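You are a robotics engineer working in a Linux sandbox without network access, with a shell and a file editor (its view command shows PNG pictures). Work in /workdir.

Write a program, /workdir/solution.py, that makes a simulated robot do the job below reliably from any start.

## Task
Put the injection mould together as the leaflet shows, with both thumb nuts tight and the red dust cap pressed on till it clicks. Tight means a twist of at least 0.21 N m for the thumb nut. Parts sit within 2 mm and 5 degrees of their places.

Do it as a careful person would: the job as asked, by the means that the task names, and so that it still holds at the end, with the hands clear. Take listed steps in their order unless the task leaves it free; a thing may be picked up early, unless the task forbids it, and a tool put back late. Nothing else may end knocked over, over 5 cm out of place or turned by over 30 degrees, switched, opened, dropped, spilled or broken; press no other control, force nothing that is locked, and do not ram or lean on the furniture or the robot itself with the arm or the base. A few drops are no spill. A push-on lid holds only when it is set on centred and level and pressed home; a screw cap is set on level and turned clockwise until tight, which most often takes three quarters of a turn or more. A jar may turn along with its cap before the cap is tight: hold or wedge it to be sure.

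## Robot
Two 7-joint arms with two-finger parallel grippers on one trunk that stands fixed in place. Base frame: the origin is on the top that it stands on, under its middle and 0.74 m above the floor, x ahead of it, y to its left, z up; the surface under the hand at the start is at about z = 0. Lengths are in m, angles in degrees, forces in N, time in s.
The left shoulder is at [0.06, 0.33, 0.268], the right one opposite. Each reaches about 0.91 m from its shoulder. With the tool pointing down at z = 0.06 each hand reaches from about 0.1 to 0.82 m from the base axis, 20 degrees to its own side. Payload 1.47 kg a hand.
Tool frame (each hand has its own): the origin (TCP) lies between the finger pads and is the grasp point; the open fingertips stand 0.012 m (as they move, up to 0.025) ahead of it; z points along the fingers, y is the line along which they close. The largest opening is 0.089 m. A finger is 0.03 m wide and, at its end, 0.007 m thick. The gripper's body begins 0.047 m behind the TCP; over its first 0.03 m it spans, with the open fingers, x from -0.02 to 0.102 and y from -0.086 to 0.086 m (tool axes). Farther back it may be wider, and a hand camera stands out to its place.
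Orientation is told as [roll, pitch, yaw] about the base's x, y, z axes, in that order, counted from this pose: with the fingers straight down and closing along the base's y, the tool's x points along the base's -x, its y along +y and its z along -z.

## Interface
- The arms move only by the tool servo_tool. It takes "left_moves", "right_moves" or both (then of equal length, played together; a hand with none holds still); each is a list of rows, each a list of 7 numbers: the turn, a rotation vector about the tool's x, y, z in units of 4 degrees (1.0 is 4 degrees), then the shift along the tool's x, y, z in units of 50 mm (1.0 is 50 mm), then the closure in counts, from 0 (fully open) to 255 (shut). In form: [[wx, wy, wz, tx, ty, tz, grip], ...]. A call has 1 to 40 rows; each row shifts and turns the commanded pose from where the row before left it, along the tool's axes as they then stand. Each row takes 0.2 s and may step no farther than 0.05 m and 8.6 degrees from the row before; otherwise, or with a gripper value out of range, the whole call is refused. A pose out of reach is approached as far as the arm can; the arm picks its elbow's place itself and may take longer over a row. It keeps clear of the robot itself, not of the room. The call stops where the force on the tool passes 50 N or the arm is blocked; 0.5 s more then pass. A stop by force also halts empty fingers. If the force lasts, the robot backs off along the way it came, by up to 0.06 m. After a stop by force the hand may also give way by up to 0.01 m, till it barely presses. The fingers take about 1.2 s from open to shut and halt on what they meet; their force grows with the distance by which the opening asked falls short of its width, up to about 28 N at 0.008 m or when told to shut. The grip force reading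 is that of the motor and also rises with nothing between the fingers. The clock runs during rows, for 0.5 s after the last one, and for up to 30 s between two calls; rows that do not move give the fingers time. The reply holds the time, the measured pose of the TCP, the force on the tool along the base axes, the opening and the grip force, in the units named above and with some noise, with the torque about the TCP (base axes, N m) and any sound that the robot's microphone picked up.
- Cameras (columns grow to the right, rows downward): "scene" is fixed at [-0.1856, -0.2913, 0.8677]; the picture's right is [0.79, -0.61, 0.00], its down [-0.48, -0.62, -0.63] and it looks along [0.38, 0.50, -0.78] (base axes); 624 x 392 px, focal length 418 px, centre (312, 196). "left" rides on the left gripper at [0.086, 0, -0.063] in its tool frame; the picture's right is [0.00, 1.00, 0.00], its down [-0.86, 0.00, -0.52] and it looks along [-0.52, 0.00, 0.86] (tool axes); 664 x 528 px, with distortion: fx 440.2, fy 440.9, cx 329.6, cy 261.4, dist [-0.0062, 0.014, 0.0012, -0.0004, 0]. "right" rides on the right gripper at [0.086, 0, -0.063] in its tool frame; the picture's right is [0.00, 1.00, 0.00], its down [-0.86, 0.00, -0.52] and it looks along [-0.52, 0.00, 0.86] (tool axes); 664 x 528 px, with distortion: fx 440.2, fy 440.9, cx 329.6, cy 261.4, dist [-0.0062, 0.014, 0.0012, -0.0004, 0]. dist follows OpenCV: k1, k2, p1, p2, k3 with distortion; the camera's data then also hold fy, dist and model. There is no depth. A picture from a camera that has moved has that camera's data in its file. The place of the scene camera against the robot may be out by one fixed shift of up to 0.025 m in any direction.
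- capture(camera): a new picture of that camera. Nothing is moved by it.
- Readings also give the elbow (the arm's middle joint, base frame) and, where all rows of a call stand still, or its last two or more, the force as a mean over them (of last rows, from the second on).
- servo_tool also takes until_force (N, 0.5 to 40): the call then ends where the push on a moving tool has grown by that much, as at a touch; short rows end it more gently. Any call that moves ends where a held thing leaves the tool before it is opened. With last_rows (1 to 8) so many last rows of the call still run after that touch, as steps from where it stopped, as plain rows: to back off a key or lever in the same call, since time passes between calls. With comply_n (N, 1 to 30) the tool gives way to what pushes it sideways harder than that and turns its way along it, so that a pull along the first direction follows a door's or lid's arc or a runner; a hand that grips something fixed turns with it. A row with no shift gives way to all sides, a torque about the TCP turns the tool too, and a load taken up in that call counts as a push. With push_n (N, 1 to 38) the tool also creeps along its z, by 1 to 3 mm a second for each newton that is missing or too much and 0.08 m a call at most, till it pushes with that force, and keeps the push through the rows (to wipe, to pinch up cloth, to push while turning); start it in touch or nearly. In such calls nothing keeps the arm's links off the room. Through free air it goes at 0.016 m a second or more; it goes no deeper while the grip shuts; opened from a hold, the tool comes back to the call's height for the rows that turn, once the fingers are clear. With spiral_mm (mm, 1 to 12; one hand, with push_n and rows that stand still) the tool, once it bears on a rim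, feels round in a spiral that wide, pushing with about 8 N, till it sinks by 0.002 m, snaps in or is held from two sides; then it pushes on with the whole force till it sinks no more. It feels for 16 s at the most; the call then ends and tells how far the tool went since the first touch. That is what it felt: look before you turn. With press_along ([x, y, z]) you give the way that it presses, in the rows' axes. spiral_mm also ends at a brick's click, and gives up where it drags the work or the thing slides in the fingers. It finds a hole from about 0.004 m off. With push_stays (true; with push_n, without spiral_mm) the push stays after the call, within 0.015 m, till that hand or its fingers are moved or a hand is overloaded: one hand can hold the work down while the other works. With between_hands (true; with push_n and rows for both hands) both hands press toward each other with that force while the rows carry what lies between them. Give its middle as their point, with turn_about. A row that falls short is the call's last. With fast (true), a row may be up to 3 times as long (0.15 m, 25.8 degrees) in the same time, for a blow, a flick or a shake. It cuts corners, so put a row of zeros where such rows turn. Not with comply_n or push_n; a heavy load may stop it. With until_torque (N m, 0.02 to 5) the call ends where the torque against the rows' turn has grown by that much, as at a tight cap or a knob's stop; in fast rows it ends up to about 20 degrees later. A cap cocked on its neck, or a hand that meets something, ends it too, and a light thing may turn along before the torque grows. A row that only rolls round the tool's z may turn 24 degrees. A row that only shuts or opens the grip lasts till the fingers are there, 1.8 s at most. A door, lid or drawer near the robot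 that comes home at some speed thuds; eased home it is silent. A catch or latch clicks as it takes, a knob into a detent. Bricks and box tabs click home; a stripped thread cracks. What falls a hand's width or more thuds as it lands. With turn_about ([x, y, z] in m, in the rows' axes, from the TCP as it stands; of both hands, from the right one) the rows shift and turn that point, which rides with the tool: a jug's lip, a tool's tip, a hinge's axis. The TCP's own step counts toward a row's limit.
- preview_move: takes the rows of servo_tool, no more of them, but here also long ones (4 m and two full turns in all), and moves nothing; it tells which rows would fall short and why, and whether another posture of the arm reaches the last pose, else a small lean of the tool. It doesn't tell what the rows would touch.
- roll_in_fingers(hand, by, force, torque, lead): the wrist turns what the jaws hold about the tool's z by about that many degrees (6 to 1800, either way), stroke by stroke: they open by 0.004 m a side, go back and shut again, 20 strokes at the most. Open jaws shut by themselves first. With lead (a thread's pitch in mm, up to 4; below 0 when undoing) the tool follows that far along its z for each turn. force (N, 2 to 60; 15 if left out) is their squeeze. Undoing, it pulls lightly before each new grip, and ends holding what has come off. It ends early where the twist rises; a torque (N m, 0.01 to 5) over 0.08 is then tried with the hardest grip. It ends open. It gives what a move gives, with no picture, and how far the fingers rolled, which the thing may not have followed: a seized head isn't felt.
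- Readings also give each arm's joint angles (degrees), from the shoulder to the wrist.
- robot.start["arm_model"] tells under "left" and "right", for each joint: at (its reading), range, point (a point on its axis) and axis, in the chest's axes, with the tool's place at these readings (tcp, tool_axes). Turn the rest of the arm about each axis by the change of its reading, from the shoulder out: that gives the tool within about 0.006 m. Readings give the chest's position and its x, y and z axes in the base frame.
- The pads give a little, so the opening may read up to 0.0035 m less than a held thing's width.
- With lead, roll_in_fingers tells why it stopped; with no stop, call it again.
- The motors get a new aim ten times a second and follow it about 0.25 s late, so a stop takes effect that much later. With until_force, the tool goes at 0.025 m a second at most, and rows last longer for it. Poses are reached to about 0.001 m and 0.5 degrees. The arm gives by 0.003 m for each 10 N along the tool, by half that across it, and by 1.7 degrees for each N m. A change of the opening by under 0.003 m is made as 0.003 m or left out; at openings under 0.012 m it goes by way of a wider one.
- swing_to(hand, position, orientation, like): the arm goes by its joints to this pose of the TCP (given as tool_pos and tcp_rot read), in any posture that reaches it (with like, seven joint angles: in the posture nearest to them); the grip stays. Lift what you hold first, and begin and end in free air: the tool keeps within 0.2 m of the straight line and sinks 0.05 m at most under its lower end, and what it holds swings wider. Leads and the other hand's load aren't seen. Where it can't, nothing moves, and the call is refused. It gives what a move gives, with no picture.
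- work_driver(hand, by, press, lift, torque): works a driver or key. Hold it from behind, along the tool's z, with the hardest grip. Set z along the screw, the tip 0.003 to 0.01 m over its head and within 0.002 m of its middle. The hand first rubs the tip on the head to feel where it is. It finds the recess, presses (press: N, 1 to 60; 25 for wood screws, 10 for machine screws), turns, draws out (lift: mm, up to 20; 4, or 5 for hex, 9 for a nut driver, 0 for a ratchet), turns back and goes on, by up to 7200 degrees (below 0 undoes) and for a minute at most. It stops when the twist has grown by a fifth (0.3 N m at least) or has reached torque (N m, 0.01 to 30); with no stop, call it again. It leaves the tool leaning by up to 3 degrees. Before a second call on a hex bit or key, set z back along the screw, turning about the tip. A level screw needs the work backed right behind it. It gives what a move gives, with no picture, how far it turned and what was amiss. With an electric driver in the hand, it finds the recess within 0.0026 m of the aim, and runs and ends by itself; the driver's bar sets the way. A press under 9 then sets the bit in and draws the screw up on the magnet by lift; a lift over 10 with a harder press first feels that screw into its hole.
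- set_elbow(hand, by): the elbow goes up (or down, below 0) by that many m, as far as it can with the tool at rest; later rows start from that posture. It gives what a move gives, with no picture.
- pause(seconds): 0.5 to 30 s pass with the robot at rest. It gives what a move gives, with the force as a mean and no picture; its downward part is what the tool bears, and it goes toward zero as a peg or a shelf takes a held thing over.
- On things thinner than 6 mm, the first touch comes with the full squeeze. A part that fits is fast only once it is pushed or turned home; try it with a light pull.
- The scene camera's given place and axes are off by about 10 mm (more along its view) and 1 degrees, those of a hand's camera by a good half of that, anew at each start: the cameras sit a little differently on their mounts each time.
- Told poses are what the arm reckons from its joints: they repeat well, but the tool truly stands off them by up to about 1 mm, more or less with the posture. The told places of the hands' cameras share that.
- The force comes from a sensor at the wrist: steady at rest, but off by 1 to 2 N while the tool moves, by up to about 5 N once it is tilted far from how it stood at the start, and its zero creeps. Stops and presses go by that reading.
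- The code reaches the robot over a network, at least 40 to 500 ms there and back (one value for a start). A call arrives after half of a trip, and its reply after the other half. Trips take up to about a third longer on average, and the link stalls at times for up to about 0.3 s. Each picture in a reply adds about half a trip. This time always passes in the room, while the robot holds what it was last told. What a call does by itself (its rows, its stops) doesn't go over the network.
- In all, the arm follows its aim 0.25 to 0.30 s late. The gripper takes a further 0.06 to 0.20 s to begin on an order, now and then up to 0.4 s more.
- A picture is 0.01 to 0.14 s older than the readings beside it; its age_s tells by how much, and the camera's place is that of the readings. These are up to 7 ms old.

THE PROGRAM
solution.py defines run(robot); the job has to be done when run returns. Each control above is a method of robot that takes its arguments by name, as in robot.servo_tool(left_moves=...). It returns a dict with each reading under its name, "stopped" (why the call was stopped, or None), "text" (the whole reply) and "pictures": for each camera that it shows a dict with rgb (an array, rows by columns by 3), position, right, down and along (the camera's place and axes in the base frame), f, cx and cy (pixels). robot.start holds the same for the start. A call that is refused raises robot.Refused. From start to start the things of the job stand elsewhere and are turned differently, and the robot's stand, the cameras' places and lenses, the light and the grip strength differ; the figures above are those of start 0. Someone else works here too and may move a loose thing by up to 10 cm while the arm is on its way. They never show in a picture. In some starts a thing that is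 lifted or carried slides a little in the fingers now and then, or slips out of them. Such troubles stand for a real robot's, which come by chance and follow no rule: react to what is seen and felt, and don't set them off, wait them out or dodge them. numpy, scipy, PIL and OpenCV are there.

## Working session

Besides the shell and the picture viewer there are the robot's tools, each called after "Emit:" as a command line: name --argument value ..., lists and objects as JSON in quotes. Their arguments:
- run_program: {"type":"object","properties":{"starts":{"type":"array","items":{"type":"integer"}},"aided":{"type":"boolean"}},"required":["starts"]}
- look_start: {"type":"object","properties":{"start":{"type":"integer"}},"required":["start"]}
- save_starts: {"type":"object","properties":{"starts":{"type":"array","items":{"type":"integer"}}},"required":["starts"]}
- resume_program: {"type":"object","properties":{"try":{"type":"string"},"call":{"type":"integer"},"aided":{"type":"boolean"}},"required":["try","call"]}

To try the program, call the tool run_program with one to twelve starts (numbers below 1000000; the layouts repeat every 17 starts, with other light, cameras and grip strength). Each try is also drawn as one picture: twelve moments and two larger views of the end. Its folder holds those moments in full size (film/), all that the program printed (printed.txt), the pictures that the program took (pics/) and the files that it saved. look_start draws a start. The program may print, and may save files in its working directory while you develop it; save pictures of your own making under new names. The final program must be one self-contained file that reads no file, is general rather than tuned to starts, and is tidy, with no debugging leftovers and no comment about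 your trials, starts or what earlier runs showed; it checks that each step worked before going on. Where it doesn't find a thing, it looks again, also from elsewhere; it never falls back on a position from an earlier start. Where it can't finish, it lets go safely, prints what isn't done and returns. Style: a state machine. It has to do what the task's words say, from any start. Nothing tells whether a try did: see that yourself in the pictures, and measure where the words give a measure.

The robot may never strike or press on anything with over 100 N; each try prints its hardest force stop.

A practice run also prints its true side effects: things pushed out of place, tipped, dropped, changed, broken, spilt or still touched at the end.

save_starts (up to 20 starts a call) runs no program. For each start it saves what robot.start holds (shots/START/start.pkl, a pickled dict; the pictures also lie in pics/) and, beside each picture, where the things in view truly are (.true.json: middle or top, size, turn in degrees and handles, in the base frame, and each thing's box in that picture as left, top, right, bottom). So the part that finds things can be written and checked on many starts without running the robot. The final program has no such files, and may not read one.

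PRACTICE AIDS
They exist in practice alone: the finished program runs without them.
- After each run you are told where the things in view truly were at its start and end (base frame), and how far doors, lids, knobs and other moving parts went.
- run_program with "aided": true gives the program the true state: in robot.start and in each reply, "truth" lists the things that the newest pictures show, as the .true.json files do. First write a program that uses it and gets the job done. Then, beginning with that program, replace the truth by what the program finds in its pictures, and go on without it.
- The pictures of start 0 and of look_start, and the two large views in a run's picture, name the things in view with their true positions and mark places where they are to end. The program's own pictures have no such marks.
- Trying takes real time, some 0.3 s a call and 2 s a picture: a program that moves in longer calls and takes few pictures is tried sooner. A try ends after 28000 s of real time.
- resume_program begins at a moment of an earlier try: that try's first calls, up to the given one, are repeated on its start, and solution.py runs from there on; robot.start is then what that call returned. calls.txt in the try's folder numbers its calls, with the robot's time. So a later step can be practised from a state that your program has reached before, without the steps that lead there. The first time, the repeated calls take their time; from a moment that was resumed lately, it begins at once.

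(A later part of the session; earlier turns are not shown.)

```bash
cd /workdir && wc -l src/*.py && cat src/_head.py src/d_view.py src/e_shape.py
```

```text
   18 src/_head.py
  186 src/a_kin.py
  175 src/b_room.py
   86 src/c_arm.py
  113 src/d_view.py
  137 src/e_shape.py
  136 src/f_search.py
  155 src/g_bench.py
  157 src/h_plan.py
  436 src/i_job.py
 1599 total
"""Assemble the injection mould with two arms and their hand cameras.

The program surveys the bench, calibrates both cameras on the mould's base, and then runs a
state machine for each part in the leaflet's order: find it, grasp it, carry it, insert it,
fasten it if need be, and check it in a picture.  A part that has been moved or dropped is
searched for again; one that has fallen over or is out of easy reach is first stood on a free spot.
"""
from collections import Counter
from dataclasses import dataclass
from enum import Enum, auto
from itertools import islice, product

import cv2
import numpy as np
from scipy import ndimage
from scipy.optimize import least_squares
from scipy.spatial.distance import cdist
from scipy.spatial.transform import Rotation
# --------------------------------------------------------------------------
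# Pictures: projection, edges and colours
# --------------------------------------------------------------------------
TONE_MIX = np.array([[1 / 3, 1 / 3, 1 / 3], [1, 0, -1], [-0.5, 1, -0.5]], np.float32)
EDGE_WEIGHT = np.array([1.0, 2.0, 2.0], np.float32)
EDGE_FLOOR = 0.02

# Ranges of lightness, warmth and greenness against the bench top's.
COLOURS = {
    "bench": [(-1.0, 0.5), (-0.08, 0.1), (-0.05, 0.05)],
    "steel": [(-0.8, 1.2), (-0.5, -0.14), (-0.15, 0.05)],
    "white": [(-0.1, 0.8), (-0.19, -0.07), (-0.06, 0.03)],
    "black": [(-2.5, -0.15), (-0.6, -0.15), (-0.15, 0.05)],
    "copper": [(-2.0, 1.0), (0.15, 0.85), (-0.17, 0.06)],
    "brass": [(-2.0, 1.0), (0.25, 1.4), (0.08, 0.5)],
    "red": [(-2.0, 1.0), (0.2, 1.4), (-0.9, -0.2)],
}


def tone_of(rgb):
    """Lightness, warmth and greenness on a log scale, so that shade and colour cast only shift them."""
    return cv2.transform(cv2.log(rgb.astype(np.float32) + 15), TONE_MIX)


def edge_field(tone):
    """Edge directions as doubled angles in complex numbers, of size near 1 on a clear edge."""
    tone = cv2.GaussianBlur(tone, (0, 0), 1.0) * EDGE_WEIGHT
    slope = (cv2.Sobel(tone, -1, 1, 0) + 1j * cv2.Sobel(tone, -1, 0, 1)) / 8
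    return ((slope ** 2).sum(2) / ((np.abs(slope) ** 2).sum(2) + EDGE_FLOOR ** 2)).astype(np.complex64)


class View:
    """A picture of a hand's camera, rid of distortion, with the pose of the tool that carries it."""

    def __init__(self, arm, picture):
        self.arm, self.tool, self.opening = arm, arm.pose, arm.opening
        self.focal = np.array([picture["f"], picture.get("fy", picture["f"])])
        self.centre = np.array([picture["cx"], picture["cy"]])
        self.size = np.array(picture["rgb"].shape[1::-1])
        lens = np.array([[self.focal[0], 0, self.centre[0]], [0, self.focal[1], self.centre[1]], [0, 0, 1]])
        maps = cv2.initUndistortRectifyMap(lens, np.array(picture.get("dist", np.zeros(5)), float), None,
                                           lens, self.size.tolist(), cv2.CV_32FC1)
        self.rgb = cv2.remap(np.ascontiguousarray(picture["rgb"]), *maps, cv2.INTER_CUBIC,
                             borderMode=cv2.BORDER_REPLICATE)
        self.field = edge_field(tone_of(self.rgb))
        self.mount_camera()

    def mount_camera(self):
        """Place the camera by its arm's mount; mark the pixels of the fingers with 1, the border with 2."""
        self.camera = self.tool @ self.arm.mount
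        self.cover = np.zeros(self.size[::-1], np.uint8)
        pad, tip = self.opening / 2, tip_reach(self.opening)
        for side in (-1, 1):
            corners = [(x, side * (pad + out * MM), tip - back * MM) for x in (-0.017, 0.017)
                       for out, back in ((-1, -1), (9, -1), (20, 18), (42, 50), (-4, 50))]
            pixels = self.project(self.tool.outward(corners)).astype(np.int32)
            cv2.fillConvexPoly(self.cover, cv2.convexHull(pixels), 1)
        cv2.rectangle(self.cover, (0, 0), (self.size - 1).tolist(), 2, 5)

    def project(self, points, camera=None):
        local = (camera or self.camera).inward(points)
        return local[..., :2] / np.maximum(local[..., 2:], 1e-3) * self.focal + self.centre

    def at(self, image, pixels):
        column, row = np.moveaxis(np.clip(np.rint(pixels), 0, self.size - 1).astype(int), -1, 0)
        return image[row, column]

    def sees(self, points, pixels):
        """Whether points lie in the picture and not behind a finger."""
        cover = self.at(self.cover, pixels)
        between = np.abs((points - self.tool.p) @ self.tool.R[:, 1]) < self.opening / 2 - 0.5 * MM
        return (cover == 0) | ((cover == 1) & between)

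    def usual_tone(self):
        return np.median(tone_of(self.rgb)[self.cover == 0], axis=0)

    def shows(self, colour):
        """The pixels that have a colour."""
        low, high = (np.array(COLOURS[colour]).T + self.arm.bench_tone).astype(np.float32)
        return cv2.inRange(tone_of(cv2.blur(self.rgb, (3, 3))), low, high) > 0

    def normals(self, points, tangents):
        """The pixels of points on a curve, and the curve's normals there."""
        pixels = self.project(points)
        along = unit(self.project(points + 0.1 * MM * tangents) - pixels)
        return pixels, along[..., ::-1] * (1, -1)

    def edges_near(self, pixels, normals, reach):
        """The clearest edge across each normal within some pixels, and how clear it is."""
        offsets = np.arange(-reach - 3, reach + 3.01, 0.5)
        places = pixels[:, None] + offsets[:, None] * normals[:, None]
        aside = normals[:, None, ::-1] * (1, -1)
        profile = tone_of(np.mean([cv2.remap(self.rgb, (places + k * aside).astype(np.float32), None,
                                             cv2.INTER_LINEAR, borderMode=cv2.BORDER_REPLICATE)
                                   for k in (-1, 0, 1)], axis=0))
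        slope = 2 * ndimage.gaussian_filter1d(profile * EDGE_WEIGHT, 1.6, axis=1, order=1)
        slope, offsets = np.linalg.norm(slope, axis=2)[:, 5:-5], offsets[6:-6]
        before, here, after = slope[:, :-2], slope[:, 1:-1], slope[:, 2:]
        clearness = here / (here + 2 * EDGE_FLOOR) * (here >= before) * (here >= after)
        best = np.arange(len(pixels)), (clearness * (1 - 0.5 * (offsets / reach) ** 2)).argmax(1)
        between = 0.25 * (before - after) / np.minimum(before - 2 * here + after, -1e-9)
        return pixels + (offsets[best[1]] + np.clip(between[best], -0.5, 0.5))[:, None] * normals, clearness[best]


def colour_votes(views, colour, points):
    """How many views show a colour at each of some points, and how many see the point."""
    shown, seen = np.zeros((2, *points.shape[:-1]), np.float32)
    for view in views:
        pixels = view.project(points)
        sees = view.sees(points, pixels) & (np.linalg.norm(points - view.camera.p, axis=-1) < 0.6)
        shown += sees & view.at(view.shows(colour), pixels)
        seen += sees
    return shown, seen
# --------------------------------------------------------------------------
# The things of the job
# --------------------------------------------------------------------------
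class Kind:
    """A kind of thing, in mm over its foot: round tiers (radius, low, high) or a slab (x, y, z sizes),
    further rims (x, y, z, radius) that show as edges, and the tilts in degrees at which it can rest."""

    def __init__(self, name, colour, count, tiers=(), slab=None, rims=(), tilts=(0,), spacing=1.5):
        self.name, self.colour, self.count, self.spacing = name, colour, count, spacing * MM
        self.tiers, self.tilts = np.array(tiers).reshape(-1, 3) * MM, np.radians(tilts)
        self.is_round = slab is None
        self.blocks = [((low + high) / 2, (0, 0, (high - low) / 2), radius) for radius, low, high in self.tiers]
        self.grips = [(2 * radius, low, high) for radius, low, high in self.tiers]
        circles = [*np.array(rims).reshape(-1, 4) * MM]
        circles += [(0, 0, z, radius) for radius, *ends in self.tiers for z in ends]
        curves = []
        for x, y, z, radius in circles:
            turns = spin(2, np.linspace(0, 2 * np.pi, int(2 * np.pi * radius / self.spacing), endpoint=False))
            curves.append(((x, y, z) + radius * turns[..., 0], turns[..., 1]))
        if slab:
            half = np.array(slab) / 2 * MM
            self.blocks, self.grips = [(half[2], half, 0.0)], [(2 * half[0], 0.0, 2 * half[2])]
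            corners = half * [(1, 1, 2), (-1, 1, 2), (-1, -1, 2), (1, -1, 2)]
            curves += [self.line(a, b) for a, b in zip(corners, np.roll(corners, 1, 0))]
        self.points, self.tangents = map(np.concatenate, zip(*curves))
        self.hull = np.concatenate([self.points, self.points * (1, 1, 0)] if slab else [self.points])
        self.height = self.points[:, 2].max()
        self.middle = UP * self.height / 2

    def line(self, a, b):
        points = np.linspace(a, b, int(np.linalg.norm(b - a) / self.spacing) + 3)[1:-1]
        return points, np.tile(unit(b - a), (len(points), 1))

    def solids(self, pose):
        return [Solid(pose @ Pose(UP * middle), half, radius) for middle, half, radius in self.blocks]

    def lowest(self, pose):
        return pose.outward(self.hull)[:, 2].min()

    def end_for_end(self, pose):
        return pose @ Pose(2 * self.middle, spin(0, np.pi))

    def resting(self, axes, spot):
        """The pose with given axes that has its middle over a spot and rests at the spot's height."""
        return Pose(lifted(spot - axes @ self.middle, spot[2] - self.lowest(Pose(R=axes))), axes)

    def outline(self, pose, eye, others=()):
        """Points and tangents, in the thing's frame, of the edges that an eye can see."""
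        x, y, _ = pose.inward(eye)
        curves = [(self.points, self.tangents)]
        for radius, low, high in self.tiers:
            for side in (-1, 1):
                grazing = np.arctan2(y, x) + side * np.arccos(radius / max(np.hypot(x, y), radius))
                foot = radius * spin(2, grazing)[:, 0]
                curves.append(self.line(lifted(foot, low), lifted(foot, high)))
        points, tangents = map(np.concatenate, zip(*curves))
        for solid in [*(self.solids(pose) if self.is_round else ()), *others]:
            shown = ~solid.hides(pose.outward(points), eye)
            points, tangents = points[shown], tangents[shown]
        return points, tangents


def mirrored(x, y):
    return sorted({(a * x, b * y) for a in (1, -1) for b in (1, -1)}, reverse=True)


def holes(z, *patterns):
    """Both rims of chamfered holes (x, y, radius, chamfer), mirrored about both axes."""
    return [(*place, z - cut, radius - cut) for x, y, radius, chamfer in patterns
            for place in mirrored(x, y) for cut in sorted({0, chamfer})]


def bores(*circles):
    return [(0, 0, z, radius) for z, radius in circles]


BASE = Kind("mould base", "steel", 1, slab=(72, 200, 30), spacing=3,
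            rims=holes(30, (0, 27, 18.2, 1), (16, 56, 7.2, 1)))
PLATE = Kind("cavity plate", "steel", 1, slab=(58, 200, 20), spacing=2,
             rims=holes(20, (0, 0, 7, 0.8), (0, 27, 4.8, 0.6), (16, 56, 7, 0.8), (0, 83, 5.2, 0.8)))
PILLAR_BLOCK = Kind("pillar block", "white", 1, slab=(44, 179, 16), spacing=2,
                    rims=holes(16, (0, 22.5, 6.8, 0), (0, 67.5, 6.8, 0)))
PIN_BLOCK = Kind("pin block", "white", 1, slab=(44, 140, 16), spacing=2)
INSERT = Kind("core insert", "copper", 2, [(17, 0.8, 18), (12.4, 18, 31)], tilts=(0, 90, 180),
              rims=bores((32, 11.4), (32, 5.1), (0, 4.2)))
PIN = Kind("core pin", "black", 2, [(4, 1, 43)], rims=bores((44, 2.9), (0, 2.9)), tilts=(0, 90), spacing=1)
PILLAR = Kind("guide pillar", "steel", 4, [(6, 1.8, 40.2)], rims=bores((42, 4.2), (0, 4.2)), tilts=(0, 90),
              spacing=1)
NUT = Kind("thumb nut", "brass", 2, [(8, 0, 8), (14.1, 9, 17.3)], tilts=(0, 54, 90, 180),
           rims=bores((18, 13.6), (18, 4.2), (0, 4.2)))
BUSH = Kind("sprue bush", "brass", 1, [(5.9, 1.5, 19.5), (10.9, 19.6, 39)], tilts=(0, 90, 180),
            rims=bores((40, 9.9), (0, 4.5)))
RING = Kind("locating ring", "black", 1, [(18.9, 0, 10)], rims=bores((10, 12), (0, 12)), tilts=(0, 90))
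CAP = Kind("dust cap", "red", 1, [(13.9, 0, 11.5)], rims=bores((12.5, 13), (0, 11.3)), tilts=(0, 90, 180))
SLABS = (PLATE, PILLAR_BLOCK, PIN_BLOCK)
ROUND_PARTS = (CAP, INSERT, BUSH, NUT, RING, PIN, PILLAR)
EITHER_END_UP = (PIN, PILLAR, RING)
PIN_SUNK = 11 * MM


@dataclass(eq=False)
class Thing:
    kind: Kind
    pose: Pose

    @property
    def middle(self):
        return self.pose.outward(self.kind.middle)

    @property
    def solids(self):
        return self.kind.solids(self.pose)


@dataclass(eq=False)
class Seat:
    """A part's place in the mould's frame, with the heights of its foot where it enters, where it
    comes to rest and where it is home, and the least height of the fingertips over its foot."""
    kind: Kind
    x: float
    y: float
    entry: float
    rest: float
    home: float
    tip: float

    def pose(self, base, z):
        return base @ Pose((self.x, self.y, z))


def leaflet_order():
    steps = [(INSERT, (0, 27), 30, 12, 12, 20), (PIN, (0, 27), 44, 12, 12, 34),
             (PILLAR, (16, 56), 30, 12, 12, 27), (PLATE, (0, 0), 66, 30, 30, 3),
             (NUT, (0, 83), 66, 58, 50, 5), (BUSH, (0, 0), 50, 30.5, 30.5, 23),
             (RING, (0, 0), 71, 50, 50, 2), (CAP, (0, 0), 71, 62, 60.5, 2)]
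    return [Seat(kind, *np.array([*place, *heights]) * MM)
            for kind, pattern, *heights in steps for place in mirrored(*pattern)]
```

```bash
cd /workdir && cat src/f_search.py src/g_bench.py
```

```text
# --------------------------------------------------------------------------
# Finding and measuring things in pictures
# --------------------------------------------------------------------------
CELL = 2.5 * MM
GROUND = square(0.85, CELL)[300:640] + (0.0, 0.05, 0.0)
NO_SHIFT = np.zeros((1, 3))
LEVEL, HEIGHT, FLAT, FREE = (0, 1), (2,), (0, 1, 5), (0, 1, 2, 3, 4, 5)


def support(kind, pose, view, others=(), shifts=NO_SHIFT):
    """For each shift of a pose: how well a picture bears its outline out, and the share of it in sight."""
    points, tangents = kind.outline(pose, view.camera.p, others)
    if not len(points):
        return np.zeros((2, len(shifts)))
    unhidden = len(points) / len(kind.outline(pose, view.camera.p)[0]) if others else 1.0
    normals = view.normals(pose.outward(points), tangents @ pose.R.T)[1]
    points = pose.outward(points) + shifts[:, None]
    pixels = view.project(points)
    seen = view.sees(points, pixels)
    agreement = (view.at(view.field, pixels) * (normals @ (1, -1j)) ** 2).real
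    return np.array([(agreement * seen).sum(1) / np.maximum(seen.sum(1), 1), seen.mean(1) * unhidden])


def evidence(kind, pose, views, others=()):
    """How well some views together bear a pose out: near 0 for chance, near 1 for a perfect match."""
    agreement, seen = np.array([support(kind, pose, view, others)[:, 0] for view in views]).reshape(-1, 2).T
    return (agreement * seen).sum() / (seen.sum() + 0.05)


def fit(kind, pose, views, freedoms, others=(), reaches=(4, 2)):
    """Shift and turn a pose along some of the base's six freedoms till its outline lies on the edges."""
    def match(view, reach):
        points, tangents = kind.outline(pose, view.camera.p, others)
        pixels, normals = view.normals(pose.outward(points), tangents @ pose.R.T)
        seen = view.sees(pose.outward(points), pixels)
        if not seen.any():
            return []
        return [(view, points[seen], normals[seen], *view.edges_near(pixels[seen], normals[seen], reach))]

    def moved(x):
        six = np.zeros(6)
        six[list(freedoms)] = x
        axes = Rotation.from_rotvec(six[3:] * 0.01).as_matrix() @ pose.R
        return Pose(pose.p + six[:3] * MM + (pose.R - axes) @ kind.middle, axes)

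    def misses(x):
        placed = moved(x)
        return np.concatenate([0.1 * x] + [
            clearness * ((view.project(placed.outward(points)) - edges) * normals).sum(1)
            for view, points, normals, edges, clearness in matches])

    for reach in reaches:
        matches = [found for view in views for found in match(view, reach)]
        pose = moved(least_squares(misses, np.zeros(len(freedoms)), loss="cauchy", f_scale=reach / 6, ftol=1e-4).x)
    return pose


def best_shift(kind, pose, views, shifts, others=()):
    shifts = shifts.reshape(-1, 3)
    total = sum(support(kind, pose, view, others, shifts).prod(0) for view in views)
    return pose.shifted(shifts[np.argmax(total)])


def clear_views(kind, pose, views, others, share):
    """The four nearest views that have a given share of a thing in sight."""
    views = sorted(views, key=lambda view: np.linalg.norm(view.camera.p - pose.p))
    return [view for view in views if support(kind, pose, view, others)[1, 0] > share][:4]


def settle(kind, pose, views, others=(), reach=6 * MM):
    """The best fitting pose at the same height near a guess, and the evidence for it."""
    views = clear_views(kind, pose, views, others, 0.25)
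    if not views:
        return pose, 0.0
    pose = best_shift(kind, pose, views, square(reach, max(0.7 * MM, reach / 16)), others)
    if kind.is_round and abs(pose.R[2, 2]) > 0.9:
        pose = fit(kind, pose, views, LEVEL, others, (3, 2))
    else:
        pose = fit(kind, pose, views, FLAT, others, (8, 6, 4, 2))
    return pose, evidence(kind, pose, views, others)


def gauge_height(kind, pose, views, others, below, above):
    """The best fitting pose straight below or above a guess, and the evidence for it."""
    pose = best_shift(kind, pose, views, np.arange(-below, above, 0.25 * MM)[:, None] * UP, others)
    if kind.is_round:
        pose = fit(kind, fit(kind, pose, views, HEIGHT, others), views, LEVEL, others)
    else:
        pose = fit(kind, pose, views, FLAT + HEIGHT, others, (10, 8, 6, 4, 2))
    return pose, evidence(kind, pose, views, others)


def likely_poses(kind, tilt, views, ground):
    """Poses, best first, at which a thing resting at some tilt would cover a patch of its colour."""
    is_lying = abs(np.cos(tilt)) < 0.9
    rest = kind.resting(spin(1, tilt), np.zeros(3))
    level = rest.outward(kind.middle)[2] if is_lying else kind.height
    shown, seen = colour_votes(views, kind.colour, ground + UP * level)
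    headings = np.radians(range(0, 360, 12) if is_lying else [0] if kind.is_round else range(0, 180, 4))
    stencil = square(np.linalg.norm(kind.points, axis=1).max() + 0.012, CELL) + UP * (level - 2 * MM)
    scores = []
    for heading in headings:
        gap = gap_to(kind.solids(Pose(R=spin(2, heading)) @ rest), stencil[..., None, :], 0.0)
        inside, around = gap <= 0, (gap > 2 * MM) & (gap < 10 * MM)
        scores.append(cv2.filter2D(shown / (seen + 0.3), -1, inside / inside.sum() - 0.6 * around / around.sum()))
    score, turn = np.max(scores, 0), np.argmax(scores, 0)
    peaks = np.argwhere((score == ndimage.maximum_filter(score, 9)) & (score > 0.15))
    return [Pose(ground[i, j], spin(2, headings[turn[i, j]])) @ rest
            for i, j in sorted(peaks, key=lambda peak: -score[tuple(peak)])]


def sight_base(guess, view):
    """The base as one picture of an uncalibrated camera shows it, and the evidence for it."""
    found = [best_shift(BASE, guess.raised(height), [view], square(0.036, 2 * MM)) for height in (-0.01, 0, 0.01)]
    found = [fit(BASE, pose, [view], FREE, reaches=(10, 8, 4, 2, 2)) for pose in found]
    return max(((pose, support(BASE, pose, view).prod()) for pose in found), key=lambda pair: pair[1])


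def find_mount(views, found):
    """The camera mount and the pose of the base that explain where each view alone shows the base,
    and the mean miss in pixels."""
    spots = BASE.points[::8]
    shown = [view.project(pose.outward(spots)) for view, pose in zip(views, found)]
    seen = [view.sees(pose.outward(spots), pixels) for view, pose, pixels in zip(views, found, shown)]

    def unpack(x):
        return (CAMERA_MOUNT.nudged(x[:6] * np.repeat([0.006, 0.008], 3)),
                Pose(lifted(found[0].p[:2] + 0.05 * x[6:8], 0), spin(2, found[0].heading + 0.1 * x[8])))

    def misses(x):
        mount, pose = unpack(x)
        return np.concatenate([x] + [0.3 * (view.project(pose.outward(spots), view.tool @ mount) - pixels)[ok].ravel()
                                     for view, pixels, ok in zip(views, shown, seen)])

    solution = least_squares(misses, np.zeros(9), loss="soft_l1")
    return *unpack(solution.x), np.abs(solution.fun[9:]).mean() / 0.3
# --------------------------------------------------------------------------
# What is known about the bench
# --------------------------------------------------------------------------
WORK_REACH = 0.56
UPRIGHT_BONUS = 0.08
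SEATED_WITHIN = 3.5 * MM


def least_evidence(kind):
    """Bright steel mirrors the bench, so a pillar's outline is fainter than the others."""
    return 0.42 if kind is PILLAR else 0.52 if kind.is_round else 0.62


class Bench:
    def __init__(self):
        self.base = None
        self.loose, self.fitted = [], {}
        self.front = -0.1
        self.backdrop = Backdrop(GROUND[0, ::4, 1], foot=0.44, wall=0.6)

    @property
    def things(self):
        return [*self.loose, *self.fitted.values()]

    def missing(self, kind):
        return kind.count - sum(thing.kind is kind for thing in self.things)

    def is_home(self, seat):
        return seat in self.fitted and np.isclose(self.fitted[seat].pose.p[2], seat.home)

    def seat_part(self, seat, height):
        self.fitted[seat] = Thing(seat.kind, seat.pose(self.base, height))

    def forget(self, thing):
        self.loose = [other for other in self.loose if other is not thing]
        self.fitted = {seat: other for seat, other in self.fitted.items() if other is not thing}

    def solids(self, without=None):
        """Everything that stands on the bench, but for one thing."""
        solids = ROBOT_FEET + BASE.solids(self.base)
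        for side in (-1, 1):
            stud, tab, nipple = (self.base @ Pose(np.array(place) * MM) for place in (
                (0, side * 83, 48), (0, side * 110, 5), (46, side * 64, 15)))
            solids += [Solid(stud, (0, 0, 0.018), 0.004), Solid(tab, (0.012, 0.011, 0.005)),
                       Solid(nipple, (0.011, 0.006, 0.006))]
        return solids + [solid for thing in self.things if thing is not without for solid in thing.solids]

    def slabs(self):
        return [thing for thing in [Thing(BASE, self.base)] + self.things if not thing.kind.is_round]

    def level_under(self, thing):
        """The height of the flat top on which a thing would rest."""
        return max([0.0] + [slab.pose.p[2] + slab.kind.height for slab in self.slabs() if thing.kind.is_round
                            and slab.solids[0].distance(lifted(thing.middle, slab.middle[2])) < 0])

    def free_spots(self):
        """Roomy spots on the bench that both hands reach with ease, the best first."""
        middle = lifted((self.base.p[0] + 0.04, 0), 0)
        spots = (square(0.3, 0.025) + middle).reshape(-1, 3)
        room = gap_to(self.solids() + [self.backdrop], spots[:, None], 0.0)
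        to_robot = cdist(spots[:, :2], [solid.pose.p[:2] for solid in ROBOT_FEET]).min(1)
        cost = np.linalg.norm(spots - middle, axis=1) + 6 * np.maximum(0.09 - room, 0)
        return spots[[i for i in cost.argsort() if room[i] > 0.045 and to_robot[i] > 0.22 and spots[i, 0] > 0.15]]

    def find_base(self, views):
        for guess in likely_poses(BASE, 0.0, views, GROUND)[:6]:
            for view in clear_views(BASE, guess, views, (), 0.7):
                pose, score = sight_base(guess, view)
                if score > 0.5:
                    self.base = Pose(lifted(pose.p, 0), spin(2, wrap(pose.heading, np.pi)))
                    return

    def map_edges(self, views):
        """Find where the bare bench ends toward the robot and toward the back."""
        bare = ndimage.binary_opening(colour_votes(views, "bench", GROUND)[0] > 0, np.ones((3, 3)))
        bare |= gap_to(self.solids(), GROUND[..., None, :], 0.0) < 0.012
        patches = ndimage.label(bare)[0]
        bare = patches == np.bincount(patches[bare]).argmax()
        wide = ndimage.maximum_filter(ndimage.minimum_filter(~bare, 37), 37)
        foot = np.where(wide & (GROUND[..., 0] > 0.4), GROUND[..., 0], GROUND[-1, 0, 0]).min(0)
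        self.backdrop = Backdrop(GROUND[0, ::4, 1], ndimage.minimum_filter1d(foot, 5)[::4], foot.max())
        self.front = GROUND[np.argmax(bare.mean(1) > 0.3), 0, 0]

    def has_room_for(self, thing, others):
        middle = thing.middle
        return (gap_to(others, middle[None], 0.0) > 0.003 and abs(middle[1] - self.base.p[1]) < WORK_REACH
                and middle[0] > self.front + 0.01
                and (not thing.kind.is_round or self.backdrop.distance(middle) > 0.008))

    def sightings(self, kind, tilt, level, views, ground, without=None):
        """Pairs of evidence and thing for a kind that rests at some tilt and height."""
        others = self.solids(without)
        sunk = PIN_SUNK if kind is PIN and np.isclose(level, PIN_BLOCK.height) and not tilt else 0.0
        things = [Thing(kind, guess) for guess in likely_poses(kind, tilt, views, ground + UP * (level - sunk))]
        things = (thing for thing in things
                  if abs(self.level_under(thing) - level) < MM and self.has_room_for(thing, others))
        found = []
        for thing in islice(things, 50 if kind.is_round else 6):
            ends = [thing.pose, kind.end_for_end(thing.pose)][:2 if np.isclose(tilt, np.pi / 2) else 1]
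            thing.pose, score = max((settle(kind, end, views, others) for end in ends), key=lambda pair: pair[1])
            found.append((score - (UPRIGHT_BONUS if tilt else 0.0), thing))
        return found

    def accept(self, found):
        """Add the best borne out of some sightings for as long as things of their kind are missing."""
        for score, thing in sorted(found, key=lambda pair: -pair[0]):
            if (self.missing(thing.kind) and score > least_evidence(thing.kind)
                    and self.has_room_for(thing, self.solids())):
                self.loose.append(thing)

    def find_standing(self, kind, views):
        """Look for things where they normally stand: on the bench, and the pins in their block."""
        self.accept(self.sightings(kind, 0.0, PIN_BLOCK.height if kind is PIN else 0.0, views, GROUND))

    def find_anywhere(self, kind, views):
        """Look for things in every way that they can rest, on the bench and on what has a flat top."""
        grounds = [(0.0, GROUND)] + [(slab.pose.p[2] + slab.kind.height, square(0.12, CELL) + lifted(slab.pose.p, 0))
                                     for slab in self.slabs() if kind.is_round]
        self.accept([found for level, ground in grounds for tilt in kind.tilts
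                     for found in self.sightings(kind, tilt, level, views, ground)])

    def find_in_seat(self, seat, views):
        """Look for a part in a seat; one that has not gone down into it counts as loose."""
        kind, guess, others = seat.kind, seat.pose(self.base, seat.home), self.solids()
        views = clear_views(kind, guess, views, others, 0.25)
        if views:
            pose, score = gauge_height(kind, guess, views, others, 2 * MM, seat.entry - seat.home + 2 * MM)
            if score > least_evidence(kind) and np.linalg.norm((pose.p - guess.p)[:2]) < SEATED_WITHIN:
                if pose.p[2] < seat.rest + SEATED_WITHIN:
                    self.seat_part(seat, seat.rest)
                else:
                    self.loose.append(Thing(kind, pose))

    def refresh(self, thing, view):
        """Measure a thing again from close by, in whichever way it rests, or forget it if it is not there."""
        kind, level = thing.kind, self.level_under(thing)
        pose, score = settle(kind, thing.pose, [view], self.solids(thing), 8 * MM)
        found = [(score + 0.02 - (UPRIGHT_BONUS if pose.tilt > 0.2 else 0.0), Thing(kind, pose))]
        if kind.is_round:
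            ground = square(0.03, CELL) + lifted(thing.middle, 0)
            found += [pair for tilt in kind.tilts for pair in self.sightings(kind, tilt, level, [view], ground, thing)]
        score, best = max(found, key=lambda pair: pair[0])
        if score > least_evidence(kind):
            thing.pose = best.pose
        else:
            self.forget(thing)

    def forget_gone(self, things, views, share):
        """Forget those of some things whose place is in sight by a given share and plainly empty."""
        for thing in things:
            others = self.solids(thing)
            near = [view for view in clear_views(thing.kind, thing.pose, views, others, share)
                    if np.linalg.norm(view.camera.p - thing.middle) < 0.4]
            if near and settle(thing.kind, thing.pose, near, others, 3 * MM)[1] < 0.6 * least_evidence(thing.kind):
                self.forget(thing)
```

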